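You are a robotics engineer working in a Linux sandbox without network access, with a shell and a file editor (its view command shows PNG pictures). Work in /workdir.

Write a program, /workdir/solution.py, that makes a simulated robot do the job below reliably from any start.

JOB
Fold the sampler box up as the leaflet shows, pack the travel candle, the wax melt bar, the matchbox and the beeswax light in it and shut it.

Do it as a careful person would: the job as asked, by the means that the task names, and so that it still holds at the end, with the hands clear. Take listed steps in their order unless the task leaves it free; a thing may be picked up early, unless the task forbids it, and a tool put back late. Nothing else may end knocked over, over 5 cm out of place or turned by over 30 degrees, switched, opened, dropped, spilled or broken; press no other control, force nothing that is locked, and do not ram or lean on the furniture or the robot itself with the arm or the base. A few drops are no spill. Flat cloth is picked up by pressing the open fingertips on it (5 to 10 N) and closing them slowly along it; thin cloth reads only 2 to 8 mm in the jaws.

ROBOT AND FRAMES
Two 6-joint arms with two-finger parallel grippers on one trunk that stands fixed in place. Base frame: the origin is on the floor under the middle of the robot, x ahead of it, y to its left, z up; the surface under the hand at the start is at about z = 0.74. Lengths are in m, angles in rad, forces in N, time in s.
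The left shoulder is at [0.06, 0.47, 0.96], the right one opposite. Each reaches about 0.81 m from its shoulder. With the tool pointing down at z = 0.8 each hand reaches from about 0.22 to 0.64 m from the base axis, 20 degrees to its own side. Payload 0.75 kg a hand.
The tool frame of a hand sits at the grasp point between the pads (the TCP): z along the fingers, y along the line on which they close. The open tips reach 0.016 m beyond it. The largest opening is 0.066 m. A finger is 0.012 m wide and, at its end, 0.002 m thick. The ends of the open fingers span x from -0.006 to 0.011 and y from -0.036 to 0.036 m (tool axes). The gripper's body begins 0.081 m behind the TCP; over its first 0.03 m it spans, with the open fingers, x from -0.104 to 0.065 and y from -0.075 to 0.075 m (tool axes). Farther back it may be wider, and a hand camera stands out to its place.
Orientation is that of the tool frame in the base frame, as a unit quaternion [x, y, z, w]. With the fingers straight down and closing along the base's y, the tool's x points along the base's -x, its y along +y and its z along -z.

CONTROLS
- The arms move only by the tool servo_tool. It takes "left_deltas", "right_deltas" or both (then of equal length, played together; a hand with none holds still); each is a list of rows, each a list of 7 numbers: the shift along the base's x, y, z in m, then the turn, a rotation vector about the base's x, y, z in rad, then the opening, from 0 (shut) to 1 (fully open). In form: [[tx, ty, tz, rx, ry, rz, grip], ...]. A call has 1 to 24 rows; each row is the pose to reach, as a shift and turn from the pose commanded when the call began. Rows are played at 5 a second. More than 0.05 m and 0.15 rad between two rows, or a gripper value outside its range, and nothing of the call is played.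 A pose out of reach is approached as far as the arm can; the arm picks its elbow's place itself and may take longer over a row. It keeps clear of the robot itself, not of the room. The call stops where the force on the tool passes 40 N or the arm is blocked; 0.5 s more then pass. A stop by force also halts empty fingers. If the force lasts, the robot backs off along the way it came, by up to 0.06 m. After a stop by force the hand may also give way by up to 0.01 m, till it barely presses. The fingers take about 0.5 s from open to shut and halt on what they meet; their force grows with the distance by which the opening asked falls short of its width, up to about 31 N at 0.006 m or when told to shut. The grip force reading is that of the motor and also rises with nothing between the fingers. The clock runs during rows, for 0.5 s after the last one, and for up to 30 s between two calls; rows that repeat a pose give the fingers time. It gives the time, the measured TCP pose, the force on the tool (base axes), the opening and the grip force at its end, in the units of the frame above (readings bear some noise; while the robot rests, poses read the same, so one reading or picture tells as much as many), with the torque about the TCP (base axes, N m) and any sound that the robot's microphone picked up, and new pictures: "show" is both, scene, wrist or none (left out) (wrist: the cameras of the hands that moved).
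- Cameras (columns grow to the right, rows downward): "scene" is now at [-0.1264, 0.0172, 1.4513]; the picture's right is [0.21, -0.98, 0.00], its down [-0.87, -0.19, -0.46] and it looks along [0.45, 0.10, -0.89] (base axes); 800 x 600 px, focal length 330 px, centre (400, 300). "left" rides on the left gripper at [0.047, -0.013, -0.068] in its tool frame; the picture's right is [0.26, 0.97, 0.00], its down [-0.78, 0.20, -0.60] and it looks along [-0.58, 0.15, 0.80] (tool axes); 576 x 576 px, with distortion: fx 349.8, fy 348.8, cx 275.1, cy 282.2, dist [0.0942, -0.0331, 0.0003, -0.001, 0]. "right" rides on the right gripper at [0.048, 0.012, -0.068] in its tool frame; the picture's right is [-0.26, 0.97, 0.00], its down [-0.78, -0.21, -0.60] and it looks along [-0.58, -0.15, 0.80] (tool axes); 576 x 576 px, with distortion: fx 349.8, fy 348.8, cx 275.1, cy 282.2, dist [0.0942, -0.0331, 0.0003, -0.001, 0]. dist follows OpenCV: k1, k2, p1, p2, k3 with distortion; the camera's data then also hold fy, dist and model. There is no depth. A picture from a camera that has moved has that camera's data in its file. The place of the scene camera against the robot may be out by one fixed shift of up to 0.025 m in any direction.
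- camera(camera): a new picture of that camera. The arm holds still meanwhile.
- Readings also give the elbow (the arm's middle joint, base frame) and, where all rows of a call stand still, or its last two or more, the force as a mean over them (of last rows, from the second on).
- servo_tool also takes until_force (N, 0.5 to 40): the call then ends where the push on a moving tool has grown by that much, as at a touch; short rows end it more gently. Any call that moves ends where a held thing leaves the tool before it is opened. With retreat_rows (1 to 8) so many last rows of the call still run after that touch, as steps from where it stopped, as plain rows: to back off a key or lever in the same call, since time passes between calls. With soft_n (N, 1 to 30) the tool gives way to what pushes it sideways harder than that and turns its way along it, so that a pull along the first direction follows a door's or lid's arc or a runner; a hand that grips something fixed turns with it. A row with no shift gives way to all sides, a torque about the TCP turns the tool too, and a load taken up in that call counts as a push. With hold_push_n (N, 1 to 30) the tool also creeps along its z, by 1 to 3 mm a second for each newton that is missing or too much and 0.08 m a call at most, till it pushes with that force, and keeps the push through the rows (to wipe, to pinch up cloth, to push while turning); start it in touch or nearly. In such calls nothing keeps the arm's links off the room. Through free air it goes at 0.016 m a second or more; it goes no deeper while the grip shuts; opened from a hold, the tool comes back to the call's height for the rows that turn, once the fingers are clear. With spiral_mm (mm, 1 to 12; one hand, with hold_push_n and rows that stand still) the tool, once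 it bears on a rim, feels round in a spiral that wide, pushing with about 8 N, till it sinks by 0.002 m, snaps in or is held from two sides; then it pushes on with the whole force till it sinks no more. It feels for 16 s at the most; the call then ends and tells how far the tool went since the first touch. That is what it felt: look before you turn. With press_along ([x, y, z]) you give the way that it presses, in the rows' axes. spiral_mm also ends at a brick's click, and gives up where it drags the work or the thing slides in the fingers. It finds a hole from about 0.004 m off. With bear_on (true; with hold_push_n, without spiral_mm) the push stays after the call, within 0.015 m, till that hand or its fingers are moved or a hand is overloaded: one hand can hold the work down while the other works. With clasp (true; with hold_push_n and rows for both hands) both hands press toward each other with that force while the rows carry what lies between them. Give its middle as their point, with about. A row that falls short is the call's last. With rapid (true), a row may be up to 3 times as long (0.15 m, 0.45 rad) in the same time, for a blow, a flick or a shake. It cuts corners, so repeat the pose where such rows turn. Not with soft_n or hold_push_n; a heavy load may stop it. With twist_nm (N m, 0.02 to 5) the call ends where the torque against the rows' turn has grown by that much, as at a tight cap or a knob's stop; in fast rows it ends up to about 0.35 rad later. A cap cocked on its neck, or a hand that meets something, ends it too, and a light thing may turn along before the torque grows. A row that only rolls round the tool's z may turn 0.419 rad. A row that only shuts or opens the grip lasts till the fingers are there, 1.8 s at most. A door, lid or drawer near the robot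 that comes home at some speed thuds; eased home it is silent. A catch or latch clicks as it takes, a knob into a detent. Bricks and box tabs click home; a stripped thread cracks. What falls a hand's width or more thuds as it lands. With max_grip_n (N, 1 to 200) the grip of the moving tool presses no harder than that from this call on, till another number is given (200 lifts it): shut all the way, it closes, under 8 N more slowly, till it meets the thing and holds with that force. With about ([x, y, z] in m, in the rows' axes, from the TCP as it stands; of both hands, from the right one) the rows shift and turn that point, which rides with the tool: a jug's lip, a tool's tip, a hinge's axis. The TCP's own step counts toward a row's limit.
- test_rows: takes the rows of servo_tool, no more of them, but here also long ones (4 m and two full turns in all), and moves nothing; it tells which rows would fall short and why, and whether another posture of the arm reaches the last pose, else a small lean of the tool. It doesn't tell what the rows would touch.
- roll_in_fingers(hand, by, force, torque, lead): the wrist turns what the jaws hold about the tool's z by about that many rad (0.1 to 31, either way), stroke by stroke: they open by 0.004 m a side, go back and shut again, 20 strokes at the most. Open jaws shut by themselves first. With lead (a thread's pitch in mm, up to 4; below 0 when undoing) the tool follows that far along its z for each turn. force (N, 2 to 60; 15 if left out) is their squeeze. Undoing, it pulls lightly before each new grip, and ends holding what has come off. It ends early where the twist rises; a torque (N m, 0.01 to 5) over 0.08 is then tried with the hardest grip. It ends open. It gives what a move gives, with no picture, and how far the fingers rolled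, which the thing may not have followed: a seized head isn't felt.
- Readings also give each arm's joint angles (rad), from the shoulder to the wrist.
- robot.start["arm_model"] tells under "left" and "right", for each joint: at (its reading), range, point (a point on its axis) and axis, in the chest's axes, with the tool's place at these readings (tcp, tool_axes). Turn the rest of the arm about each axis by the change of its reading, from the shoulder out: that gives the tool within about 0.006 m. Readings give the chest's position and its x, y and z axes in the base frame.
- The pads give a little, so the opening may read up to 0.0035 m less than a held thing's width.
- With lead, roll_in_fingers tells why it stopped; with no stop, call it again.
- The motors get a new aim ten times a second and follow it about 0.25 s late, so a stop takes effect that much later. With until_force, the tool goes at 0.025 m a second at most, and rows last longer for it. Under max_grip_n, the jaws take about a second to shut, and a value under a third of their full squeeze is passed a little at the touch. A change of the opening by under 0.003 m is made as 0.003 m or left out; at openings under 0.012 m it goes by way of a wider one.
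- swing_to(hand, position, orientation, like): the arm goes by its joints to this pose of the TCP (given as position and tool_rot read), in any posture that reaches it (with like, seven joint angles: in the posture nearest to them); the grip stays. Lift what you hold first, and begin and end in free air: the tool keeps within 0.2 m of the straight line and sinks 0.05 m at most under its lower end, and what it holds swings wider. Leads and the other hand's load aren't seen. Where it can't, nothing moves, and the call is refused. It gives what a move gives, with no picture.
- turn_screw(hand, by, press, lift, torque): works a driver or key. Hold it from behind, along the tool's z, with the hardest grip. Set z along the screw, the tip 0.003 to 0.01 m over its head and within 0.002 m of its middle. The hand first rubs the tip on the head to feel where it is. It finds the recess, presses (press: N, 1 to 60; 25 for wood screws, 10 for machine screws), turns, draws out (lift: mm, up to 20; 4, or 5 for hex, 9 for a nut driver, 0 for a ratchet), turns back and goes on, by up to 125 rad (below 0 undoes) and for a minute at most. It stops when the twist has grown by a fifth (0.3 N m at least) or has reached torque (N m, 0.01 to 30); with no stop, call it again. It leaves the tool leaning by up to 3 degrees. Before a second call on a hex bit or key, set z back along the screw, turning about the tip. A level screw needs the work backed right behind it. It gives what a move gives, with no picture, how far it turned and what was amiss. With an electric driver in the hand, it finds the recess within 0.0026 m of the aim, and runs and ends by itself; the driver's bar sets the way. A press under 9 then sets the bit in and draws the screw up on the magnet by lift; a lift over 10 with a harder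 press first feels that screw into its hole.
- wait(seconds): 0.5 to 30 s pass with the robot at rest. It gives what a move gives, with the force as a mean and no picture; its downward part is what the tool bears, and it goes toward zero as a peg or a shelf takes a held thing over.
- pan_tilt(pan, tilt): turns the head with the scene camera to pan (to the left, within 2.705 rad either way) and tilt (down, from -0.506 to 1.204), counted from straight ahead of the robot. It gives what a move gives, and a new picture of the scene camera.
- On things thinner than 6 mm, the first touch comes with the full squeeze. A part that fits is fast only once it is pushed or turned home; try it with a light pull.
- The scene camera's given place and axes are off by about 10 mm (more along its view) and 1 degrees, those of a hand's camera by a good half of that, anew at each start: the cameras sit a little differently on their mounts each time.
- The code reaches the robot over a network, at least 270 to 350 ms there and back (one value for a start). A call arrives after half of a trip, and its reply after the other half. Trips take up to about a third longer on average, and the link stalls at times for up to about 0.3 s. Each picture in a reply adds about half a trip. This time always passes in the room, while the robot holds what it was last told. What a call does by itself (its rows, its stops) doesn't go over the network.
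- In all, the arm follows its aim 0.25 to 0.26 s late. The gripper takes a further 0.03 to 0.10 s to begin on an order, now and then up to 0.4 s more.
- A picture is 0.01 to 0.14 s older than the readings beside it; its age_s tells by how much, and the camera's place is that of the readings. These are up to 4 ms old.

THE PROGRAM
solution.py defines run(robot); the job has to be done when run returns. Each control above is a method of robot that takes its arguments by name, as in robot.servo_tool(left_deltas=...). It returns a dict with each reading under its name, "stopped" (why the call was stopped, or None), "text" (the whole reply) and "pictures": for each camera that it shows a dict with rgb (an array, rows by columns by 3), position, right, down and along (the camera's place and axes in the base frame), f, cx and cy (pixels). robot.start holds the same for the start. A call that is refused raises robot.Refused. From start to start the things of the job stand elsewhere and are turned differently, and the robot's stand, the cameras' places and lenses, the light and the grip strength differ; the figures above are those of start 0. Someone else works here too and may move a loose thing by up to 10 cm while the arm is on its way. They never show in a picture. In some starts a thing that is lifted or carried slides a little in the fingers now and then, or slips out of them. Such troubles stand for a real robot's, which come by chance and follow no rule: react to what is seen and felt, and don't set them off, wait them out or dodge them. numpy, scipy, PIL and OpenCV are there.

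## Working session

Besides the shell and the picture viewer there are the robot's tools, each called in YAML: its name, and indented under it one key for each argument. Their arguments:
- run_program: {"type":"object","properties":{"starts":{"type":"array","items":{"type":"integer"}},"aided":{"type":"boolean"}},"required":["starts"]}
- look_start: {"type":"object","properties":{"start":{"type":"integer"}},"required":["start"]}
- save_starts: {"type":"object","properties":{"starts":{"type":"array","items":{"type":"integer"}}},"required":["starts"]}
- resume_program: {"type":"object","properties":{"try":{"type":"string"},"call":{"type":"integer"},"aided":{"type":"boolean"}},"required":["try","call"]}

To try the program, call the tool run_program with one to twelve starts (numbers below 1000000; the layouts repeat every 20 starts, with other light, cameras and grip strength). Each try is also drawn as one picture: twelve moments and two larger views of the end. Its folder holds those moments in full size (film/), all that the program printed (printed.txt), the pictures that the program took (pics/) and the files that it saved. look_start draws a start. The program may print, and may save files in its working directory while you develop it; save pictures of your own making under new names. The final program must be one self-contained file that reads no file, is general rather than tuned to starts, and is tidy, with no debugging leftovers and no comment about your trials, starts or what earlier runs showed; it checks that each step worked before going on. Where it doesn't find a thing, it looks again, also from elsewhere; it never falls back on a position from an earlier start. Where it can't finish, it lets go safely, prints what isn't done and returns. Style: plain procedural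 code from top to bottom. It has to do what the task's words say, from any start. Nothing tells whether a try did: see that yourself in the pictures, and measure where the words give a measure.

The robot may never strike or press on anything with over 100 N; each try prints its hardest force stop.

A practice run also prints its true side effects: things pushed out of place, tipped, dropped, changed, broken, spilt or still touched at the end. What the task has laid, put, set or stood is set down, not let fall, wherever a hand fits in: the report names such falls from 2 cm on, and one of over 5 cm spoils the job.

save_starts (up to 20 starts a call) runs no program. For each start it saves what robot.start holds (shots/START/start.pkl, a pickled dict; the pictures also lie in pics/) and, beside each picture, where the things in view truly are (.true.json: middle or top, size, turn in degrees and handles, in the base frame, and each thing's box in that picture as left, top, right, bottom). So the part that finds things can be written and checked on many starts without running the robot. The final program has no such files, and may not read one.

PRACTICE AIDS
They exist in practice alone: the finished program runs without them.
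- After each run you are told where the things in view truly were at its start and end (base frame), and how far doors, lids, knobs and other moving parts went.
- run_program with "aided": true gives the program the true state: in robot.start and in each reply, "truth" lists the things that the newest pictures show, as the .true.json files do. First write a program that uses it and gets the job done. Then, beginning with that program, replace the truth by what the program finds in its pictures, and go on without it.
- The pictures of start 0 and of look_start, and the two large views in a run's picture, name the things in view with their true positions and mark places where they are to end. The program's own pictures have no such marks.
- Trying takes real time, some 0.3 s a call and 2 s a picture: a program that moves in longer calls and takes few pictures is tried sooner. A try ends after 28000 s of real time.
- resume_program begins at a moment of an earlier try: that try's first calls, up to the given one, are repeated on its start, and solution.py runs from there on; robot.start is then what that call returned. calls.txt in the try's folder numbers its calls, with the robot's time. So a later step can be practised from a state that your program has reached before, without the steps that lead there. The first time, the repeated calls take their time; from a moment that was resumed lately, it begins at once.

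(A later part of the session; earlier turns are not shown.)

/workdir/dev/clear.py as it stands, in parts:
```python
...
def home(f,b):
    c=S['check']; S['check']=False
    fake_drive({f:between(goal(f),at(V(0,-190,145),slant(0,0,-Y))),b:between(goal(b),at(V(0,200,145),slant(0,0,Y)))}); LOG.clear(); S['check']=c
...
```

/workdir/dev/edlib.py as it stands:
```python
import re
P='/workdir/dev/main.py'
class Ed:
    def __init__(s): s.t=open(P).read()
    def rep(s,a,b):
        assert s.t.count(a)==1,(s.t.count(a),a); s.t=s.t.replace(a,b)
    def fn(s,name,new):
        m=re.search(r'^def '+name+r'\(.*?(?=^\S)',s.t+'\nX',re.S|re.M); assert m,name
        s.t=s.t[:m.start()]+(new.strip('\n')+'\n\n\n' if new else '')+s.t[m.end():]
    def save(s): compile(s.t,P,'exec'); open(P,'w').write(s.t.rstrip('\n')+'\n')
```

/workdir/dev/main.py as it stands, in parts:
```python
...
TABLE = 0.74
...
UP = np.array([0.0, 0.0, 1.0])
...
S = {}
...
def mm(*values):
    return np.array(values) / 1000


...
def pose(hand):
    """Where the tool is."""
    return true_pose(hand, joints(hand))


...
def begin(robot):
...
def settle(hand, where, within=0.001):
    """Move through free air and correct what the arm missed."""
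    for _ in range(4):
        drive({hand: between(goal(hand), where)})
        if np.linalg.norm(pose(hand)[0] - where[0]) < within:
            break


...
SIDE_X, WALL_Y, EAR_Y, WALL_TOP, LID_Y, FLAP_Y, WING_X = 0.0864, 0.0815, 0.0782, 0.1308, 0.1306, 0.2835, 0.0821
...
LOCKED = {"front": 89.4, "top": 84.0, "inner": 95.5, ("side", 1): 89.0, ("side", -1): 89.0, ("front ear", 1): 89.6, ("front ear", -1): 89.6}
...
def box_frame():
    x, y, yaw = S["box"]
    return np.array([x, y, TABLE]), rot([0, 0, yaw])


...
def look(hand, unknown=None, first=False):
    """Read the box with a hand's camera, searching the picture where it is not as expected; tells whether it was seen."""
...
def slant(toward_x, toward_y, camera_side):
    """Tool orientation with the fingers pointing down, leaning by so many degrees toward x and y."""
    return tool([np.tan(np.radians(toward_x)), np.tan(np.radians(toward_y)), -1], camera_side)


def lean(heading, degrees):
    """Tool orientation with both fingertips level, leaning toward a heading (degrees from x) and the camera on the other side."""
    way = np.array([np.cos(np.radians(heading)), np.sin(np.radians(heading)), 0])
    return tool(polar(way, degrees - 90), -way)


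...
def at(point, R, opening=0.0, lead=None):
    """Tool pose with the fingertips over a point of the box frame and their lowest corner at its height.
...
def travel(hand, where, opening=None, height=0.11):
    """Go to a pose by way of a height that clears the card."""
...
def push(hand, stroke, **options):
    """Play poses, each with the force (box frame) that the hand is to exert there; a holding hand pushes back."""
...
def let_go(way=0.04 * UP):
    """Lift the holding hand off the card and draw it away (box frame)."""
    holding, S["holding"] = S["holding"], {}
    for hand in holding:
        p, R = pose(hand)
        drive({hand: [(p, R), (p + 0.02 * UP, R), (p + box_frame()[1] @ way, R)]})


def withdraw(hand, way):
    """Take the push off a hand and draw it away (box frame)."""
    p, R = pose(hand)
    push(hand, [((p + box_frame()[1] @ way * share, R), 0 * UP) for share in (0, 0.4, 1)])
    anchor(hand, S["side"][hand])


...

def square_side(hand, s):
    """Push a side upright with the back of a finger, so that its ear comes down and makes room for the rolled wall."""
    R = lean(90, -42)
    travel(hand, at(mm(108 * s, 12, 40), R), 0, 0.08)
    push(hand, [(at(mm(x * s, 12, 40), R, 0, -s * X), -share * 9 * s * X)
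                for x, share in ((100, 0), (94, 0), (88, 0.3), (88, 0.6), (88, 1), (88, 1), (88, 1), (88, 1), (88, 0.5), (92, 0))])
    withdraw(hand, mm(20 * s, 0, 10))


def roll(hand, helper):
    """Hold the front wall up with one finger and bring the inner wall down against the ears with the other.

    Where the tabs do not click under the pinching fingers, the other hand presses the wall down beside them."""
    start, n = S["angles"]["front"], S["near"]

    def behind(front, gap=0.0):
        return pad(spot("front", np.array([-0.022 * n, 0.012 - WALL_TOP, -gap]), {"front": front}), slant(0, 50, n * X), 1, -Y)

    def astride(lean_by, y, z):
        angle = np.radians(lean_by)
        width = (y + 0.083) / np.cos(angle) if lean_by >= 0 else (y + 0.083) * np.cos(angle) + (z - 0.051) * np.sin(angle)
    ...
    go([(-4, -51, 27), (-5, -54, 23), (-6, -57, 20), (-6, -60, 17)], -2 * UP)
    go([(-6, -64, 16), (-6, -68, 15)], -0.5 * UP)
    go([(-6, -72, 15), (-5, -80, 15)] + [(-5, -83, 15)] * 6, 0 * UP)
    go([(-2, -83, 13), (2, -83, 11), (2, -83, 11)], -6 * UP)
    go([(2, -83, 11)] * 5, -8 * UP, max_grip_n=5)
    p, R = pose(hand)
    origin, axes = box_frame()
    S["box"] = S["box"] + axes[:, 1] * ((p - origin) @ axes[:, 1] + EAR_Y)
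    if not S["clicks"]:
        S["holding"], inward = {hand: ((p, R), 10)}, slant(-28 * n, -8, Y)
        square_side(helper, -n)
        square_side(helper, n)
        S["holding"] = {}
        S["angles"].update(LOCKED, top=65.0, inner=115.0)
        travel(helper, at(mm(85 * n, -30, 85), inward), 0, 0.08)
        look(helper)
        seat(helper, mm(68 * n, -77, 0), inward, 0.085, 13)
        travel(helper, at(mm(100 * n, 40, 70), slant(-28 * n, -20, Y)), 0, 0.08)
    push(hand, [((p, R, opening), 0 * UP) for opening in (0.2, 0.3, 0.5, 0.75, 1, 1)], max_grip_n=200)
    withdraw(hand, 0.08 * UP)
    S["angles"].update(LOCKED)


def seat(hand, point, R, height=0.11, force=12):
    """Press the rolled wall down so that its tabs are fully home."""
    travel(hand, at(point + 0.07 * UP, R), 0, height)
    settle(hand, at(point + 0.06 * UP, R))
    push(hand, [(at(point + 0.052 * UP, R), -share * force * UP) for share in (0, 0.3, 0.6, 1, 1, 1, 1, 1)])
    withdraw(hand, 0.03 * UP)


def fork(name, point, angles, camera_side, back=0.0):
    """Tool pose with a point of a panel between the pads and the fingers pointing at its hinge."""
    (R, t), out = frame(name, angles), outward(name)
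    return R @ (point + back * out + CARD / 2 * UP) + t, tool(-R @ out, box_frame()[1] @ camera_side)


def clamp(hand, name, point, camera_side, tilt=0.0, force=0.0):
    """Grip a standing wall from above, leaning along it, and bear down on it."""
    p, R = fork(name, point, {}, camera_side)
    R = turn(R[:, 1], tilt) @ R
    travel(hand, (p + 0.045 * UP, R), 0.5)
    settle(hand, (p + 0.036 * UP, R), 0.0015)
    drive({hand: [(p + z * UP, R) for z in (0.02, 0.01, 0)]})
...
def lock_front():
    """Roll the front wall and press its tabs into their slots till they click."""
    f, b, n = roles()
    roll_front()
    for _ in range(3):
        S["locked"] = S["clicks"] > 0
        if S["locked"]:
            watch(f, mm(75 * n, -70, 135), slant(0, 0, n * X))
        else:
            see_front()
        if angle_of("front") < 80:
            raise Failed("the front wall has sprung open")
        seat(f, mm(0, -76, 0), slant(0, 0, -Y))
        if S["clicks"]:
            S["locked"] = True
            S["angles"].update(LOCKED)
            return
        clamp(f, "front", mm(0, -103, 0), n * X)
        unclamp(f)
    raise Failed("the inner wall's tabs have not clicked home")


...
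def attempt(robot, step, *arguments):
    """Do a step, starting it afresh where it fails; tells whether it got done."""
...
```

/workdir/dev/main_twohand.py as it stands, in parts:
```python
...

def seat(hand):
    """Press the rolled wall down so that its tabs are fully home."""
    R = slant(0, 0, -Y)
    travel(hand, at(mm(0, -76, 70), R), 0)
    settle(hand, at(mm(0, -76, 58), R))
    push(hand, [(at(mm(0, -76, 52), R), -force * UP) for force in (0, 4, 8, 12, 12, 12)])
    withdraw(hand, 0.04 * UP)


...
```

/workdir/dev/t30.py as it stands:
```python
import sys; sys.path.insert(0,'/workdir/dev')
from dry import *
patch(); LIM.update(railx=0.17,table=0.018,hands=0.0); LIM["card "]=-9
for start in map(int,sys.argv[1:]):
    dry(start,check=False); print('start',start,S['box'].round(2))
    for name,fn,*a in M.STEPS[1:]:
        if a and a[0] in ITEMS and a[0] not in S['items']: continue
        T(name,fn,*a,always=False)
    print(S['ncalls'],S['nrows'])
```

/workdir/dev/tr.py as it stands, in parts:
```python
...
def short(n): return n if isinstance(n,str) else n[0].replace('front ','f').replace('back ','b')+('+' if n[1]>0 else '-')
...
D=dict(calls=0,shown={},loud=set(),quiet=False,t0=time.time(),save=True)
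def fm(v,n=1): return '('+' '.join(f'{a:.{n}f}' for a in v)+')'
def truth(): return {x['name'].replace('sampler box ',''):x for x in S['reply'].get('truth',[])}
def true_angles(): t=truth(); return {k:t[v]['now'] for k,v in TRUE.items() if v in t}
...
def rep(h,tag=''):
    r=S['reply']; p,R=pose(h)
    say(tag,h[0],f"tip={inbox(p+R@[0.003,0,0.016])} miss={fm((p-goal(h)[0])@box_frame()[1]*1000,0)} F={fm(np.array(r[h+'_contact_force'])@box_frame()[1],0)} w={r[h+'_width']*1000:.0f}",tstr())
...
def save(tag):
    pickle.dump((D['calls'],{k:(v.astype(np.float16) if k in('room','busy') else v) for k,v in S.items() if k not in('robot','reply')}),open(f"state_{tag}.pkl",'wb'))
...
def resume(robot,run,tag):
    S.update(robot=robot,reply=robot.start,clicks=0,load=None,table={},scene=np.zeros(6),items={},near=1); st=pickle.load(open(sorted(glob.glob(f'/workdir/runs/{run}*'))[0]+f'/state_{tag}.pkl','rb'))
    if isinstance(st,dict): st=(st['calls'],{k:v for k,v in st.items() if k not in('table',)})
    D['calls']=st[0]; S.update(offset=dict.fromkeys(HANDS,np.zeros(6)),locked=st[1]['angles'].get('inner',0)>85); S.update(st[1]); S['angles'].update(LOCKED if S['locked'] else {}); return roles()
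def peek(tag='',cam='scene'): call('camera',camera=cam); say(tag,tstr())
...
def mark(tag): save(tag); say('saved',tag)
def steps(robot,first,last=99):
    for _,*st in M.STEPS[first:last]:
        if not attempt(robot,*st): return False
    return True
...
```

```bash
cd /workdir/dev; python - <<'E'
from edlib import *
e=Ed()
s=open('main.py').read()
a=s.index('def square_side'); b=s.index('def roll(')
e.rep(s[a:b],'')
a=s.index('    p, R = pose(hand)\n    origin, axes = box_frame()\n    S["box"] = S["box"] + axes'); b=s.index('def seat(')
e.rep(s[a:b],'''    if not S["clicks"]:
        ease_tabs(hand, helper)
    p, R = pose(hand)
    push(hand, [((p, R, opening), 0 * UP) for opening in (0.2, 0.3, 0.5, 0.75, 1, 1)], max_grip_n=200)
    withdraw(hand, 0.08 * UP)
    S["angles"].update(LOCKED)


def ease_tabs(hand, helper):
    """Bear on the pinched wall with the other hand, and open and shut the fingers so that the tabs slide over their slots."""
    (p, R), (origin, axes), n = pose(hand), box_frame(), S["near"]
    S["box"] = S["box"] + axes[:, 1] * ((p - origin) @ axes[:, 1] + EAR_Y)
    S["angles"].update(LOCKED, top=65.0, inner=115.0)
    ridge, inward, p = mm(68 * n, -77, 52), slant(-28 * n, -8, Y), np.r_[p[:2], TABLE + 0.031]

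    def bear(*forces):
        push(helper, [(at(ridge, inward), -force * UP) for force in forces])

    travel(helper, at(mm(100 * n, 40, 70), lean(90, -40)), 0, 0.08)
    travel(helper, at(mm(85 * n, -30, 85), inward), 0, 0.08)
    look(helper)
    travel(helper, at(ridge + 0.018 * UP, inward), 0, 0.085)
    settle(helper, at(ridge + 0.008 * UP, inward))
    for force in (6, 12):
        if not S["clicks"]:
            bear(0, 1, 1)
            push(hand, [((p + 0.004 * axes[:, 1], R, 0.3), 0 * UP)] * 5, max_grip_n=200)
            bear(force / 2, force, force, force)
            push(hand, [((p, R, 0), 0 * UP)] * 10, max_grip_n=force + 1)
    bear(13, 13, 13)
    withdraw(helper, 0.03 * UP)
    travel(helper, at(mm(100 * n, 40, 70), slant(-28 * n, -20, Y)), 0, 0.08)


''')
e.fn('seat','''def seat(hand):
    """Press the rolled wall down so that its tabs are fully home."""
    ridge, R = mm(0, -76, 52), slant(0, 0, -Y)
    travel(hand, at(ridge + 0.018 * UP, R), 0)
    settle(hand, at(ridge + 0.008 * UP, R))
    push(hand, [(at(ridge, R), -share * 12 * UP) for share in (0, 0.3, 0.6, 1, 1, 1, 1, 1)])
    withdraw(hand, 0.03 * UP)
''')
e.rep('seat(f, mm(0, -76, 0), slant(0, 0, -Y))','seat(f)')
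e.save()
E
cd ..; cat > solution.py <<'E'
import sys; sys.path.insert(0,'/workdir/dev')
from tr import *
import tr
old=tr.tstr
def tstr():
    A=true_angles(); b=truth().get('sampler box')
    return ' '.join(f'{short(k)}={A[k]:.1f}' for k in ('front','top','inner',('side',1),('side',-1)) if k in A)+(f" box={fm(np.r_[np.array(b['centre'])*1000-[0,0,741],b['yaw']],0)}" if b else '')
tr.tstr=tstr
oe=M.ease_tabs
def ease(*a): mark('ease'); oe(*a)
M.ease_tabs=ease
@guarded
def run(robot):
    f,b,n=resume(robot,'097_start12','262'); D.update(force=34,camera='scene',quiet=False,loud={'ease_tabs','bear'}); M.TRIES=1
    print(steps(robot,8,9)); peek(); print(true_angles())
E
```

```text
(no output)
```

resume_program:
  try: "097_start12"
  call: 262
  aided: true

```text
start 12: the program ran to its end; ended at 771 s after 87 calls; force stops 0; side effects: none; picture: runs/110_start12/film.png
truly, at the start (base frame, m): sampler box middle [0.407, 0.041, 0.741], turned -4.0 degrees; travel candle middle [0.35, -0.4, 0.75], turned -133.0 degrees; sampler box inside top [0.407, 0.042, 0.743], turned -4.0 degrees; wax melt bar middle [0.498, -0.362, 0.749], turned 61.0 degrees; matchbox middle [0.311, -0.269, 0.748], turned -139.0 degrees; beeswax light middle [0.536, 0.482, 0.749], turned 92.0 degrees; sampler box left side middle [0.296, 0.049, 0.741], turned to 0.0 degrees (shut 90.0, open 0.0); sampler box left back ear middle [0.304, 0.154, 0.741], turned to 0.0 degrees (shut 90.0, open 0.0); sampler box back wall middle [0.415, 0.147, 0.741], turned to -0.0 degrees (shut 90.0, open 0.0); sampler box left front ear middle [0.289, -0.059, 0.741], turned to -0.0 degrees (shut 90.0, open 0.0); sampler box front wall middle [0.399, -0.065, 0.741], turned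 to -0.0 degrees (shut 90.0, open 0.0); sampler box left lid wing middle [0.321, 0.258, 0.741], turned to 0.0 degrees (shut 90.0, open 0.0); sampler box lid middle [0.422, 0.247, 0.741], turned to 0.0 degrees (shut 90.0, open 0.0); sampler box right side middle [0.518, 0.033, 0.741], turned to 0.0 degrees (shut 90.0, open 0.0); sampler box right back ear middle [0.525, 0.138, 0.741], turned to 0.0 degrees (shut 90.0, open 0.0); sampler box wall top middle [0.397, -0.093, 0.741], turned to -0.0 degrees (shut 90.0, open 0.0)
truly, at the end (base frame, m): sampler box middle [0.41, 0.015, 0.742], turned 0.0 degrees; travel candle middle [0.35, -0.4, 0.75], turned -133.0 degrees; sampler box inside top [0.41, 0.016, 0.743], turned 0.0 degrees; wax melt bar middle [0.498, -0.362, 0.749], turned 61.0 degrees; matchbox middle [0.434, -0.45, 0.748], turned -177.0 degrees; beeswax light middle [0.536, 0.482, 0.749], turned 92.0 degrees; sampler box left front ear middle [0.351, -0.067, 0.769], turned to 83.3 degrees (shut 90.0, open 0.0); sampler box inner wall middle [0.41, -0.073, 0.793], turned to 68.9 degrees (shut 90.0, open 0.0); sampler box left side middle [0.322, 0.015, 0.766], turned to 84.8 degrees (shut 90.0, open 0.0); sampler box wall top middle [0.411, -0.097, 0.784], turned to 44.5 degrees (shut 90.0, open 0.0); sampler box front wall middle [0.411, -0.082, 0.761], turned to 51.9 degrees (shut 90.0, open 0.0); sampler box lid middle [0.41, 0.222, 0.741], turned to 0.0 degrees (shut 90.0, open 0.0); sampler box lid flap middle [0.41, 0.319, 0.742], turned to 0.3 degrees (shut 90.0, open 0.0); sampler box right lid wing middle [0.511, 0.225, 0.742], turned to 0.4 degrees (shut 90.0, open 0.0); sampler box left lid wing middle [0.309, 0.225, 0.742], turned to 0.3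 degrees (shut 90.0, open 0.0); sampler box left back ear middle [0.349, 0.098, 0.768], turned to 80.0 degrees (shut 90.0, open 0.0)
truly, parts that move: sampler box left side turns from 90 (shut) to 0 (open) degrees: 0 at the start, 0 to 88.9 on the way, 84.8 at the end; sampler box left back ear turns from 90 (shut) to 0 (open) degrees: 0 at the start, 0 to 80.7 on the way, 80 at the end; sampler box back wall turns from 90 (shut) to 0 (open) degrees: -0 at the start, -1.4 to 0.3 on the way, -0 at the end; sampler box left front ear turns from 90 (shut) to 0 (open) degrees: -0 at the start, -0 to 92.9 on the way, 83.3 at the end; sampler box front wall turns from 90 (shut) to 0 (open) degrees: -0 at the start, -0.1 to 90.7 on the way, 51.9 at the end; sampler box left lid wing turns from 90 (shut) to 0 (open) degrees: 0 at the start, 0 to 0.3 on the way, 0.3 at the end; sampler box lid turns from 90 (shut) to 0 (open) degrees: 0 at the start, -0.4 to 0 on the way, 0 at the end; sampler box right side turns from 90 (shut) to 0 (open) degrees: 0 at the start, 0 to 88.9 on the way, 84 at the end
lock front: the front wall has sprung open
False
{'front': 51.9, 'top': 44.5, 'inner': 68.9, 'lid': 0.0, 'flap': 0.3, ('wing', 1): 0.4, ('side', -1): 84.8, ('front ear', -1): 83.3, ('back ear', -1): 80.0, ('wing', -1): 0.3}
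```

```bash
cd /workdir; cat runs/110*/trace.txt
```

```text
#262 == lock_front t=580 real=1
#264 look l 0.98 r=(0 -0 0) d=(0 1 1)  top=-0.2 inner=0.3 side+=84.1 side-=85.1 box=(412 18 1 0) 
#268 look l 1.00 r=(0 -0 -0) d=(-1 -0 -1)  front=-0.1 inner=0.3 side+=84.1 side-=85.1 box=(412 18 1 0) 
#275 look r 0.89 r=(-0 1 -0) d=(2 -1 -0) front=1/0 top=0/-0 inner=0 front=0.2 top=-0.2 side+=84.0 side-=85.1 box=(411 19 0 0) 
#285 look r 0.86 r=(-0 -0 0) d=(1 -1 1) front=1/0 top=2/6 inner=3/-0 front=0.1 top=6.1 inner=-0.4 side+=84.0 side-=85.1 box=(411 21 0 0) 
#295 look r 0.87 r=(-0 -0 0) d=(1 -0 2) front=27/27 top=2/9 inner=11/2 front=26.6 top=9.1 inner=2.1 side+=84.0 side-=83.2 box=(410 21 0 0) 
#302 look r 0.90 r=(-0 -0 0) d=(-1 1 -2) front=46/48 top=40/24 inner=35/49 front=48.2 top=23.7 inner=49.3 side+=84.1 side-=84.7 box=(410 21 0 0) 
#314 saved ease
#318 look l 0.98 r=(-0 0 0) d=(2 -0 -1)  front=90.5 top=60.7 inner=118.8 side+=88.0 side-=88.0 box=(410 13 1 0)  !top=66/61
#325 bear l tip=(-69 -77 53) miss=(1 -0 2) F=(-1 1 5) w=0 front=90.5 top=60.8 inner=118.7 side+=88.0 side-=88.0 box=(410 12 1 0)
#327 ease_tabs r tip=(16 -73 15) miss=(-1 1 -0) F=(0 -1 -0) w=20 front=89.8 top=58.8 inner=104.6 side+=87.8 side-=87.8 box=(409 14 1 1)
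#329 bear l tip=(-69 -76 53) miss=(6 -4 14) F=(2 -3 12) w=0 front=90.5 top=61.7 inner=101.5 side+=87.9 side-=88.0 box=(408 15 1 1)
#331 ease_tabs r tip=(17 -76 15) miss=(-1 2 -0) F=(7 9 -4) w=9 front=90.0 top=69.2 inner=110.8 side+=88.3 side-=88.3 box=(407 16 1 1)
#333 bear l tip=(-68 -76 53) miss=(1 1 2) F=(-3 7 5) w=0 front=90.0 top=69.3 inner=110.7 side+=88.3 side-=88.3 box=(408 15 1 1)
#335 ease_tabs r tip=(17 -73 17) miss=(-1 1 2) F=(-7 -9 3) w=20 front=89.7 top=64.4 inner=98.3 side+=88.1 side-=88.1 box=(410 14 0 0)
#337 bear l tip=(-69 -73 51) miss=(12 -7 26) F=(5 -7 16) w=0 front=90.5 top=81.2 inner=82.5 side+=88.9 side-=88.9 box=(409 15 1 0)
#339 ease_tabs r tip=(16 -74 16) miss=(-2 4 1) F=(7 11 0) w=18 front=90.4 top=79.7 inner=85.1 side+=88.8 side-=88.8 box=(409 14 1 -1)
#341 bear l tip=(-70 -74 51) miss=(12 -8 29) F=(4 -7 20) w=0 front=90.3 top=79.6 inner=85.3 side+=88.8 side-=88.8 box=(409 14 1 -1)
#348 look r 0.92 r=(-0 1 -1) d=(-1 1 0) front=50/52 top=39/44 inner=76/69 front=51.9 top=44.5 inner=68.9 side-=84.8 box=(410 15 1 0)  !fear-=90/83
#348 lock front: the front wall has sprung open
#349  front=51.9 top=44.5 inner=68.9 side-=84.8 box=(410 15 1 0)
#349 saved z
```

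```bash
cd /workdir/dev; python - <<'E'
from edlib import *
e=Ed()
e.rep('''    for force in (6, 12):
        if not S["clicks"]:
            bear(0, 1, 1)
            push(hand, [((p + 0.004 * axes[:, 1], R, 0.3), 0 * UP)] * 5, max_grip_n=200)
            bear(force / 2, force, force, force)
            push(hand, [((p, R, 0), 0 * UP)] * 10, max_grip_n=force + 1)
    bear(13, 13, 13)
''','''    for force in (4, 6, 2):
        if not S["clicks"]:
            bear(0, 1, 1)
            push(hand, [((p + 0.004 * axes[:, 1], R, 0.3), 0 * UP)] * 5, max_grip_n=200)
            bear(4, 8, 11, 11, 11, 11, 6, 0, 0, force, force)
            push(hand, [((p, R, 0), 0 * UP)] * 10, max_grip_n=7)
            bear(7, 10, 13, 13, 13, 13, 13)
''')
e.save()
E
cd ..; cat > solution.py <<'E'
import sys; sys.path.insert(0,'/workdir/dev')
from tr import *
import tr
old=tr.tstr
def tstr():
    A=true_angles(); b=truth().get('sampler box')
    return ' '.join(f'{short(k)}={A[k]:.1f}' for k in ('front','top','inner',('side',1),('side',-1)) if k in A)+(f" box={fm(np.r_[np.array(b['centre'])*1000-[0,0,741],b['yaw']],0)}" if b else '')
tr.tstr=tstr
@guarded
def run(robot):
    f,b,n=resume(robot,'110_start12','ease'); D.update(force=34,camera='scene',quiet=False,loud={'ease_tabs','bear'}); M.TRIES=1
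    M.ease_tabs(f,b)
    p, R = pose(f)
    push(f, [((p, R, opening), 0 * UP) for opening in (0.2, 0.3, 0.5, 0.75, 1, 1)], max_grip_n=200)
    withdraw(f, 0.08 * UP); peek(); print(true_angles())
E
sed -n 305,318p runs/110*/calls.txt
```

```text
305 693.3 s servo_tool
306 695.8 s servo_tool
307 697.4 s servo_tool
308 698.9 s servo_tool
309 700.7 s servo_tool
310 703.1 s servo_tool
311 705.0 s servo_tool
312 707.7 s servo_tool
313 709.3 s servo_tool
314 711.4 s servo_tool
315 713.6 s servo_tool
316 719.3 s servo_tool
317 721.2 s servo_tool
318 721.5 s camera
```

resume_program:
  try: "110_start12"
  call: 314
  aided: true

```text
start 12: the program ran to its end; ended at 767 s after 34 calls; force stops 0; side effects: none; picture: runs/111_start12/film.png
truly, at the start (base frame, m): sampler box middle [0.407, 0.041, 0.741], turned -4.0 degrees; travel candle middle [0.35, -0.4, 0.75], turned -133.0 degrees; sampler box inside top [0.407, 0.042, 0.743], turned -4.0 degrees; wax melt bar middle [0.498, -0.362, 0.749], turned 61.0 degrees; matchbox middle [0.311, -0.269, 0.748], turned -139.0 degrees; beeswax light middle [0.536, 0.482, 0.749], turned 92.0 degrees; sampler box left side middle [0.296, 0.049, 0.741], turned to 0.0 degrees (shut 90.0, open 0.0); sampler box left back ear middle [0.304, 0.154, 0.741], turned to 0.0 degrees (shut 90.0, open 0.0); sampler box back wall middle [0.415, 0.147, 0.741], turned to -0.0 degrees (shut 90.0, open 0.0); sampler box left front ear middle [0.289, -0.059, 0.741], turned to -0.0 degrees (shut 90.0, open 0.0); sampler box front wall middle [0.399, -0.065, 0.741], turned to -0.0 degrees (shut 90.0, open 0.0); sampler box left lid wing middle [0.321, 0.258, 0.741], turned to 0.0 degrees (shut 90.0, open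 0.0); sampler box lid middle [0.422, 0.247, 0.741], turned to 0.0 degrees (shut 90.0, open 0.0); sampler box right side middle [0.518, 0.033, 0.741], turned to 0.0 degrees (shut 90.0, open 0.0); sampler box right back ear middle [0.525, 0.138, 0.741], turned to 0.0 degrees (shut 90.0, open 0.0); sampler box wall top middle [0.397, -0.093, 0.741], turned to -0.0 degrees (shut 90.0, open 0.0)
truly, at the end (base frame, m): sampler box middle [0.41, 0.014, 0.742], turned 0.0 degrees; travel candle middle [0.35, -0.4, 0.75], turned -133.0 degrees; sampler box inside top [0.41, 0.016, 0.743], turned 0.0 degrees; wax melt bar middle [0.498, -0.362, 0.749], turned 61.0 degrees; matchbox middle [0.434, -0.45, 0.748], turned -177.0 degrees; beeswax light middle [0.536, 0.482, 0.749], turned 92.0 degrees; sampler box wall top middle [0.41, -0.064, 0.791], turned to 78.9 degrees (shut 90.0, open 0.0); sampler box left side middle [0.323, 0.015, 0.766], turned to 88.8 degrees (shut 90.0, open 0.0); sampler box inner wall middle [0.41, -0.06, 0.768], turned to 100.1 degrees (shut 90.0, open 0.0); sampler box front wall middle [0.41, -0.067, 0.766], turned to 89.5 degrees (shut 90.0, open 0.0); sampler box right side middle [0.497, 0.014, 0.766], turned to 88.8 degrees (shut 90.0, open 0.0); sampler box right back ear middle [0.469, 0.094, 0.767], turned to 86.3 degrees (shut 90.0, open 0.0); sampler box left lid wing middle [0.309, 0.225, 0.742], turned to 0.3 degrees (shut 90.0, open 0.0); sampler box lid middle [0.41, 0.222, 0.741], turned to 0.2 degrees (shut 90.0, open 0.0); sampler box right lid wing middle [0.511, 0.225, 0.742], turned to 0.4 degrees (shut 90.0, open 0.0); sampler box lid flap middle [0.41, 0.318, 0.742], turned to 0.3 degrees (shut 90.0, open 0.0)
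truly, parts that move: sampler box left side turns from 90 (shut) to 0 (open) degrees: 0 at the start, 0 to 88.8 on the way, 88.8 at the end; sampler box left back ear turns from 90 (shut) to 0 (open) degrees: 0 at the start, 0 to 80.7 on the way, 80 at the end; sampler box back wall turns from 90 (shut) to 0 (open) degrees: -0 at the start, -1.4 to 0.3 on the way, -0.2 at the end; sampler box left front ear turns from 90 (shut) to 0 (open) degrees: -0 at the start, -0 to 92.9 on the way, 89.6 at the end; sampler box front wall turns from 90 (shut) to 0 (open) degrees: -0 at the start, -0.1 to 90.7 on the way, 89.5 at the end; sampler box left lid wing turns from 90 (shut) to 0 (open) degrees: 0 at the start, 0 to 0.3 on the way, 0.3 at the end; sampler box lid turns from 90 (shut) to 0 (open) degrees: 0 at the start, -0.2 to 0.2 on the way, 0.2 at the end; sampler box right side turns from 90 (shut) to 0 (open) degrees: 0 at the start, 0 to 88.8 on the way, 88.8 at the end
{'front': 89.5, 'top': 78.9, 'inner': 100.1, 'back': -0.2, ('side', 1): 88.8, ('front ear', 1): 89.6, ('back ear', 1): 86.3, ('side', -1): 88.8, ('front ear', -1): 89.6, ('back ear', -1): 80.0}
```

```bash
cd /workdir; cat runs/111*/trace.txt
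```

```text
#318 look l 0.94 r=(-0 0 0) d=(1 -0 -1)  front=90.5 top=60.7 inner=118.8 side+=88.0 side-=88.0 box=(410 13 1 0)  !top=66/61
#325 bear l tip=(-69 -76 53) miss=(0 0 2) F=(-1 2 5) w=0 front=90.5 top=60.8 inner=118.7 side+=88.0 side-=88.0 box=(410 12 1 0)
#327 ease_tabs r tip=(16 -73 16) miss=(-1 1 1) F=(-3 -3 -4) w=20 front=89.1 top=58.3 inner=104.8 side+=87.5 side-=87.5 box=(409 14 1 1)
#329 bear l tip=(-68 -75 53) miss=(4 -1 9) F=(3 -6 10) w=0 front=89.5 top=60.4 inner=101.6 side+=87.4 side-=87.6 box=(408 16 1 1)
#331 ease_tabs r tip=(17 -76 17) miss=(-0 2 2) F=(1 4 -4) w=9 front=90.1 top=67.0 inner=112.9 side+=88.2 side-=88.2 box=(408 16 1 1)
#333 bear l tip=(-69 -73 51) miss=(13 -7 29) F=(4 -5 19) w=0 front=90.5 top=73.2 inner=107.0 side+=88.5 side-=88.5 box=(408 16 1 1)
#335 bear l tip=(-67 -75 52) miss=(2 1 1) F=(0 1 4) w=0 front=89.8 top=74.3 inner=105.9 side+=88.5 side-=88.6 box=(409 16 1 1)
#337 ease_tabs r tip=(17 -72 15) miss=(-1 1 0) F=(-7 -7 3) w=20 front=89.7 top=73.7 inner=105.1 side+=88.5 side-=88.5 box=(410 15 1 0)
#338 heard: click, click
#339 bear l tip=(-67 -73 51) miss=(7 -1 12) F=(3 -1 8) w=0 front=89.9 top=79.5 inner=99.5 side+=88.8 side-=88.8 box=(409 16 1 0)
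#341 ease_tabs r tip=(16 -77 14) miss=(-1 1 -1) F=(8 9 -1) w=9 front=89.6 top=80.2 inner=100.2 side+=88.8 side-=88.8 box=(409 16 1 0)
#343 bear l tip=(-68 -73 51) miss=(13 -7 29) F=(3 -2 19) w=0 front=90.2 top=80.2 inner=100.2 side+=88.8 side-=88.8 box=(409 15 1 0)
#348  front=89.5 top=78.9 inner=100.1 side+=88.8 side-=88.8 box=(410 14 1 0)
#348 saved z
```

```bash
cd /workdir/dev; python - <<'E'
from edlib import *
e=Ed()
s=open('main.py').read()
a=s.index('    for force in (4, 6, 2):'); b=s.index('    withdraw(helper, 0.03 * UP)')
e.rep(s[a:b],'''    for force in (4, 6, 2, 4):
        bear(0, 1, 1)
        push(hand, [((p + 0.004 * axes[:, 1], R, 0.3), 0 * UP)] * 5, max_grip_n=200)
        bear(4, 8, 13, 13, 13, 13, 13, 6, 0, 0, force, force)
        if S["clicks"]:
            break
        push(hand, [((p, R, 0), 0 * UP)] * 10, max_grip_n=7)
        bear(7, 10, 13, 13, 13, 13, 13)
''')
e.rep('''    Where the tabs do not click under the pinching fingers, the other hand presses the wall down beside them."""''','''    Where the tabs do not click under the pinching fingers, the other hand helps."""''')
e.save()
E
python t30.py 2 12 2>&1 | tail -32 | cut -c1-200
cd ..; cat > solution.py <<'E'
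import sys; sys.path.insert(0,'/workdir/dev')
from tr import *
@guarded
def run(robot):
    M.begin(robot); D.update(quiet=True); M.TRIES=3
    ok=steps(robot,0); print(ok)
    attempt(robot, M.step_aside if ok else M.recover); peek()
E
nohup sh -c 'while true; do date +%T; free -m | sed -n 2p; uptime; ps aux --sort=-rss | head -4 | cut -c1-150; sleep 120; done' > /tmp/mon.log 2>&1 &
df -h /workdir | tail -1
```

```text
start 2 [ 0.41  0.   -3.04]
raising the sides | plimt l=8(j1 push:1008)
folding in the front ears | plimt l=0(j5 push:1050)
folding in the back ears | plimt r=0(j5 push:1050)
rolling the front wall | plimt l=6(j1 push:1130)
folding the lid's wings and flap | plimt l=10(j1 push:1015) plimt r=10(j1 push:1008)
packing the wax melt bar | plimt r=9(j1 set_down:1400)
packing the matchbox | pitch r=8(set_down:1400) plimt r=5(j1 pick:1377)
packing the travel candle | plimt r=10(j1 travel:1270)
packing the beeswax light | plimt l=6(j1 set_down:1400)
shutting the lid | plimt r=3(j4 push:1236)
412 3267
start 12 [ 0.41  0.04 -0.07]
raising the sides | plimt r=8(j1 push:1008)
folding in the front ears | plimt r=0(j5 push:1050)
folding in the back ears | plimt l=0(j5 push:1050)
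rolling the front wall | plimt r=6(j1 push:1130)
folding the lid's wings and flap | plimt l=10(j1 push:1008) plimt r=10(j1 push:1015)
packing the wax melt bar | plimt r=8(j1 set_down:1400)
packing the matchbox | plimt r=5(j1 set_down:1400)
packing the travel candle | plimt r=10(j1 travel:947)
packing the beeswax light | plimt l=7(j1 set_down:1400)
shutting the lid | plimt l=4(j4 push:1236)
392 3103
/dev/vda        252G  5.6G   76G   7% /
```

run_program:
  starts: [2,3,5,6,8,10,11,13,14,15]
  aided: true

```text
start 2: the program ran to its end; ended at 1847 s after 821 calls; force stops 1, the hardest at 40 N; side effects: none; picture: runs/112_start2/film.png
truly, at the start (base frame, m): sampler box middle [0.409, 0.002, 0.741], turned -174.0 degrees; travel candle middle [0.472, -0.392, 0.75], turned -117.0 degrees; sampler box inside top [0.409, 0.0, 0.743], turned -174.0 degrees; wax melt bar middle [0.298, -0.356, 0.749], turned -61.0 degrees; matchbox middle [0.671, -0.171, 0.748], turned 128.0 degrees; beeswax light middle [0.515, 0.232, 0.749], turned 166.0 degrees; sampler box right side middle [0.299, -0.009, 0.741], turned to 0.0 degrees (shut 90.0, open 0.0); sampler box front wall middle [0.398, 0.108, 0.741], turned to -0.0 degrees (shut 90.0, open 0.0); sampler box right front ear middle [0.288, 0.098, 0.741], turned to -0.0 degrees (shut 90.0, open 0.0); sampler box right lid wing middle [0.33, -0.218, 0.741], turned to 0.0 degrees (shut 90.0, open 0.0); sampler box wall top middle [0.396, 0.135, 0.741], turned to -0.0 degrees (shut 90.0, open 0.0); sampler box lid middle [0.43, -0.204, 0.741], turned to 0.0 degrees (shut 90.0, open 0.0); sampler box inner wall middle [0.393, 0.163, 0.741], turned to 0.0 degrees (shut 90.0, open 0.0); sampler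 box right back ear middle [0.31, -0.114, 0.741], turned to 0.0 degrees (shut 90.0, open 0.0); sampler box back wall middle [0.42, -0.104, 0.741], turned to -0.0 degrees (shut 90.0, open 0.0); sampler box lid flap middle [0.44, -0.3, 0.741], turned to 0.0 degrees (shut 90.0, open 0.0)
truly, at the end (base frame, m): sampler box middle [0.34, 0.105, 0.741], turned 168.0 degrees; travel candle middle [0.291, 0.084, 0.753], turned -146.0 degrees; sampler box inside top [0.34, 0.104, 0.743], turned 168.0 degrees; wax melt bar middle [0.36, 0.064, 0.752], turned -13.0 degrees; matchbox middle [0.31, 0.143, 0.751], turned 166.0 degrees; beeswax light middle [0.392, 0.123, 0.752], turned 136.0 degrees; sampler box wall top middle [0.357, 0.182, 0.791], turned to 86.0 degrees (shut 90.0, open 0.0); sampler box front wall middle [0.358, 0.185, 0.766], turned to 89.4 degrees (shut 90.0, open 0.0); sampler box inner wall middle [0.356, 0.178, 0.767], turned to 93.1 degrees (shut 90.0, open 0.0); fan vane middle [0.412, 0.705, 0.764], turned 0.0 degrees; sampler box right side middle [0.255, 0.124, 0.766], turned to 89.0 degrees (shut 90.0, open 0.0); sampler box lid flap middle [0.327, 0.045, 0.928], turned to 82.7 degrees (shut 90.0, open 0.0); fan vane middle [0.412, 0.76, 0.764], turned 0.0 degrees; sampler box right lid wing middle [0.244, 0.047, 0.854], turned to 92.4 degrees (shut 90.0, open 0.0); fan vane middle [0.577, 0.705, 0.764], turned 0.0 degrees; sampler box left side middle [0.425, 0.087, 0.766], turned to 89.0 degrees (shut 90.0, open 0.0)
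truly, parts that move: sampler box right side turns from 90 (shut) to 0 (open) degrees: 0 at the start, 0 to 147.2 on the way, 89 at the end; sampler box front wall turns from 90 (shut) to 0 (open) degrees: -0 at the start, -0.7 to 90.7 on the way, 89.4 at the end; sampler box right front ear turns from 90 (shut) to 0 (open) degrees: -0 at the start, -29.1 to 146 on the way, 89.6 at the end; sampler box right lid wing turns from 90 (shut) to 0 (open) degrees: 0 at the start, 0 to 158.3 on the way, 92.4 at the end; sampler box wall top turns from 90 (shut) to 0 (open) degrees: -0 at the start, -0.5 to 98.5 on the way, 86 at the end; sampler box lid turns from 90 (shut) to 0 (open) degrees: 0 at the start, -0.6 to 84.8 on the way, 50.5 at the end; sampler box inner wall turns from 90 (shut) to 0 (open) degrees: 0 at the start, -1.6 to 108.2 on the way, 93.1 at the end; sampler box right back ear turns from 90 (shut) to 0 (open) degrees: 0 at the start, -29 to 140.9 on the way, 86.3 at the end
raise sides: the move was stopped: stopped in row 8 (left hand): the force on the tool passed its limit at 40 N (the readings are from after the stop); the commanded pose is now the measured one
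lock front: the front wall has sprung open
shut lid: the box is not seen
shut lid: the wax melt bar is not seen
shut lid: the wax melt bar is not seen
False
recover: the wax melt bar is not seen
recover: the wax melt bar is not seen
recover: the wax melt bar is not seen

start 3: the program ran to its end; ended at 1720 s after 756 calls; force stops 0; side effects: none; picture: runs/112_start3/film.png
truly, at the start (base frame, m): sampler box middle [0.391, 0.005, 0.741], turned -174.0 degrees; travel candle middle [0.377, -0.36, 0.75], turned 49.0 degrees; sampler box inside top [0.391, 0.003, 0.743], turned -174.0 degrees; wax melt bar middle [0.557, -0.521, 0.749], turned 51.0 degrees; matchbox middle [0.284, -0.37, 0.748], turned 64.0 degrees; beeswax light middle [0.433, 0.264, 0.749], turned -49.0 degrees; sampler box right side middle [0.28, -0.007, 0.741], turned to 0.0 degrees (shut 90.0, open 0.0); sampler box right front ear middle [0.269, 0.1, 0.741], turned to -0.0 degrees (shut 90.0, open 0.0); sampler box right back ear middle [0.292, -0.112, 0.741], turned to 0.0 degrees (shut 90.0, open 0.0); sampler box front wall middle [0.379, 0.111, 0.741], turned to -0.0 degrees (shut 90.0, open 0.0); sampler box back wall middle [0.402, -0.101, 0.741], turned to -0.0 degrees (shut 90.0, open 0.0); sampler box wall top middle [0.376, 0.138, 0.741], turned to -0.0 degrees (shut 90.0, open 0.0); sampler box inner wall middle [0.373, 0.166, 0.741], turned to 0.0 degrees (shut 90.0, open 0.0); sampler box lid flap middle [0.423, -0.297, 0.741], turned to 0.0 degrees (shut 90.0, open 0.0); sampler box right lid wing middle [0.313, -0.215, 0.741], turned to 0.0 degrees (shut 90.0, open 0.0); sampler box left side middle [0.501, 0.017, 0.741], turned to 0.0 degrees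 (shut 90.0, open 0.0)
truly, at the end (base frame, m): sampler box middle [0.395, 0.175, 0.741], turned -171.0 degrees; travel candle middle [0.356, 0.132, 0.753], turned 43.0 degrees; sampler box inside top [0.396, 0.173, 0.743], turned -171.0 degrees; wax melt bar middle [0.432, 0.135, 0.752], turned 10.0 degrees; matchbox middle [0.351, 0.197, 0.751], turned 10.0 degrees; beeswax light middle [0.431, 0.203, 0.752], turned -21.0 degrees; fan vane middle [0.362, 0.605, 0.764], turned 0.0 degrees; sampler box wall top middle [0.384, 0.252, 0.791], turned to 83.1 degrees (shut 90.0, open 0.0); sampler box front wall middle [0.383, 0.256, 0.766], turned to 89.4 degrees (shut 90.0, open 0.0); sampler box inner wall middle [0.384, 0.249, 0.767], turned to 96.0 degrees (shut 90.0, open 0.0); fan vane middle [0.362, 0.66, 0.764], turned 0.0 degrees; fan vane middle [0.527, 0.605, 0.764], turned 0.0 degrees; fan vane middle [0.362, 0.715, 0.764], turned 0.0 degrees; sampler box right side middle [0.309, 0.162, 0.766], turned to 88.8 degrees (shut 90.0, open 0.0); fan vane middle [0.527, 0.66, 0.764], turned 0.0 degrees; sampler box left side middle [0.481, 0.188, 0.766], turned to 88.8 degrees (shut 90.0, open 0.0)
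truly, parts that move: sampler box right side turns from 90 (shut) to 0 (open) degrees: 0 at the start, 0 to 146.7 on the way, 88.8 at the end; sampler box right front ear turns from 90 (shut) to 0 (open) degrees: -0 at the start, -27.9 to 148.3 on the way, 89.8 at the end; sampler box right back ear turns from 90 (shut) to 0 (open) degrees: 0 at the start, -27.9 to 139.8 on the way, 80.6 at the end; sampler box front wall turns from 90 (shut) to 0 (open) degrees: -0 at the start, -2.3 to 90.4 on the way, 89.4 at the end; sampler box back wall turns from 90 (shut) to 0 (open) degrees: -0 at the start, -1 to 90.5 on the way, 18 at the end; sampler box wall top turns from 90 (shut) to 0 (open) degrees: -0 at the start, -0.3 to 97.4 on the way, 83.1 at the end; sampler box inner wall turns from 90 (shut) to 0 (open) degrees: 0 at the start, -0.2 to 109.1 on the way, 96 at the end; sampler box lid flap turns from 90 (shut) to 0 (open) degrees: 0 at the start, 0 to 172 on the way, 99.9 at the end
shut lid: the lid stays ajar
shut lid: the box is not seen
shut lid: the box is not seen
False

start 5: the program ran to its end; ended at 1289 s after 612 calls; force stops 0; side effects: none; picture: runs/112_start5/film.png
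truly, at the start (base frame, m): sampler box middle [0.451, 0.027, 0.741], turned 169.0 degrees; travel candle middle [0.674, -0.387, 0.75], turned -49.0 degrees; sampler box inside top [0.45, 0.026, 0.743], turned 169.0 degrees; wax melt bar middle [0.441, -0.414, 0.749], turned -129.0 degrees; matchbox middle [0.572, -0.305, 0.748], turned 107.0 degrees; beeswax light middle [0.36, 0.266, 0.749], turned -7.0 degrees; sampler box lid flap middle [0.394, -0.271, 0.741], turned to 0.0 degrees (shut 90.0, open 0.0); sampler box right side middle [0.341, 0.048, 0.741], turned to 0.0 degrees (shut 90.0, open 0.0); sampler box lid middle [0.412, -0.176, 0.741], turned to 0.0 degrees (shut 90.0, open 0.0); sampler box right back ear middle [0.322, -0.056, 0.741], turned to 0.0 degrees (shut 90.0, open 0.0); sampler box left lid wing middle [0.511, -0.198, 0.741], turned to 0.0 degrees (shut 90.0, open 0.0); sampler box right front ear middle [0.361, 0.154, 0.741], turned to -0.0 degrees (shut 90.0, open 0.0); sampler box right lid wing middle [0.312, -0.161, 0.741], turned to 0.0 degrees (shut 90.0, open 0.0); sampler box back wall middle [0.431, -0.077, 0.741], turned to -0.0 degrees (shut 90.0, open 0.0); sampler box front wall middle [0.47, 0.132, 0.741], turned to -0.0 degrees (shut 90.0, open 0.0); sampler box wall top middle [0.476, 0.159, 0.741], turned to -0.0 degrees (shut 90.0, open 0.0)
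truly, at the end (base frame, m): sampler box middle [0.395, 0.002, 0.741], turned 180.0 degrees; travel candle middle [0.674, -0.387, 0.75], turned -49.0 degrees; sampler box inside top [0.395, 0.001, 0.743], turned 180.0 degrees; wax melt bar middle [0.43, -0.029, 0.752], turned 179.0 degrees; matchbox middle [0.592, -0.334, 0.748], turned -165.0 degrees; beeswax light middle [0.332, 0.329, 0.749], turned 3.0 degrees; sampler box lid flap middle [0.393, -0.29, 0.76], turned to 64.7 degrees (shut 90.0, open 0.0); fan vane middle [0.412, 0.605, 0.764], turned 0.0 degrees; fan vane middle [0.412, 0.66, 0.764], turned 0.0 degrees; sampler box right lid wing middle [0.312, -0.207, 0.76], turned to 90.1 degrees (shut 90.0, open 0.0); sampler box lid middle [0.394, -0.205, 0.741], turned to -0.0 degrees (shut 90.0, open 0.0); sampler box left lid wing middle [0.476, -0.209, 0.76], turned to 89.3 degrees (shut 90.0, open 0.0); fan vane middle [0.412, 0.715, 0.764], turned 0.0 degrees; fan vane middle [0.577, 0.605, 0.764], turned 0.0 degrees; fan vane middle [0.577, 0.66, 0.764], turned 0.0 degrees; sampler box wall top middle [0.396, 0.081, 0.791], turned to 87.1 degrees (shut 90.0, open 0.0)
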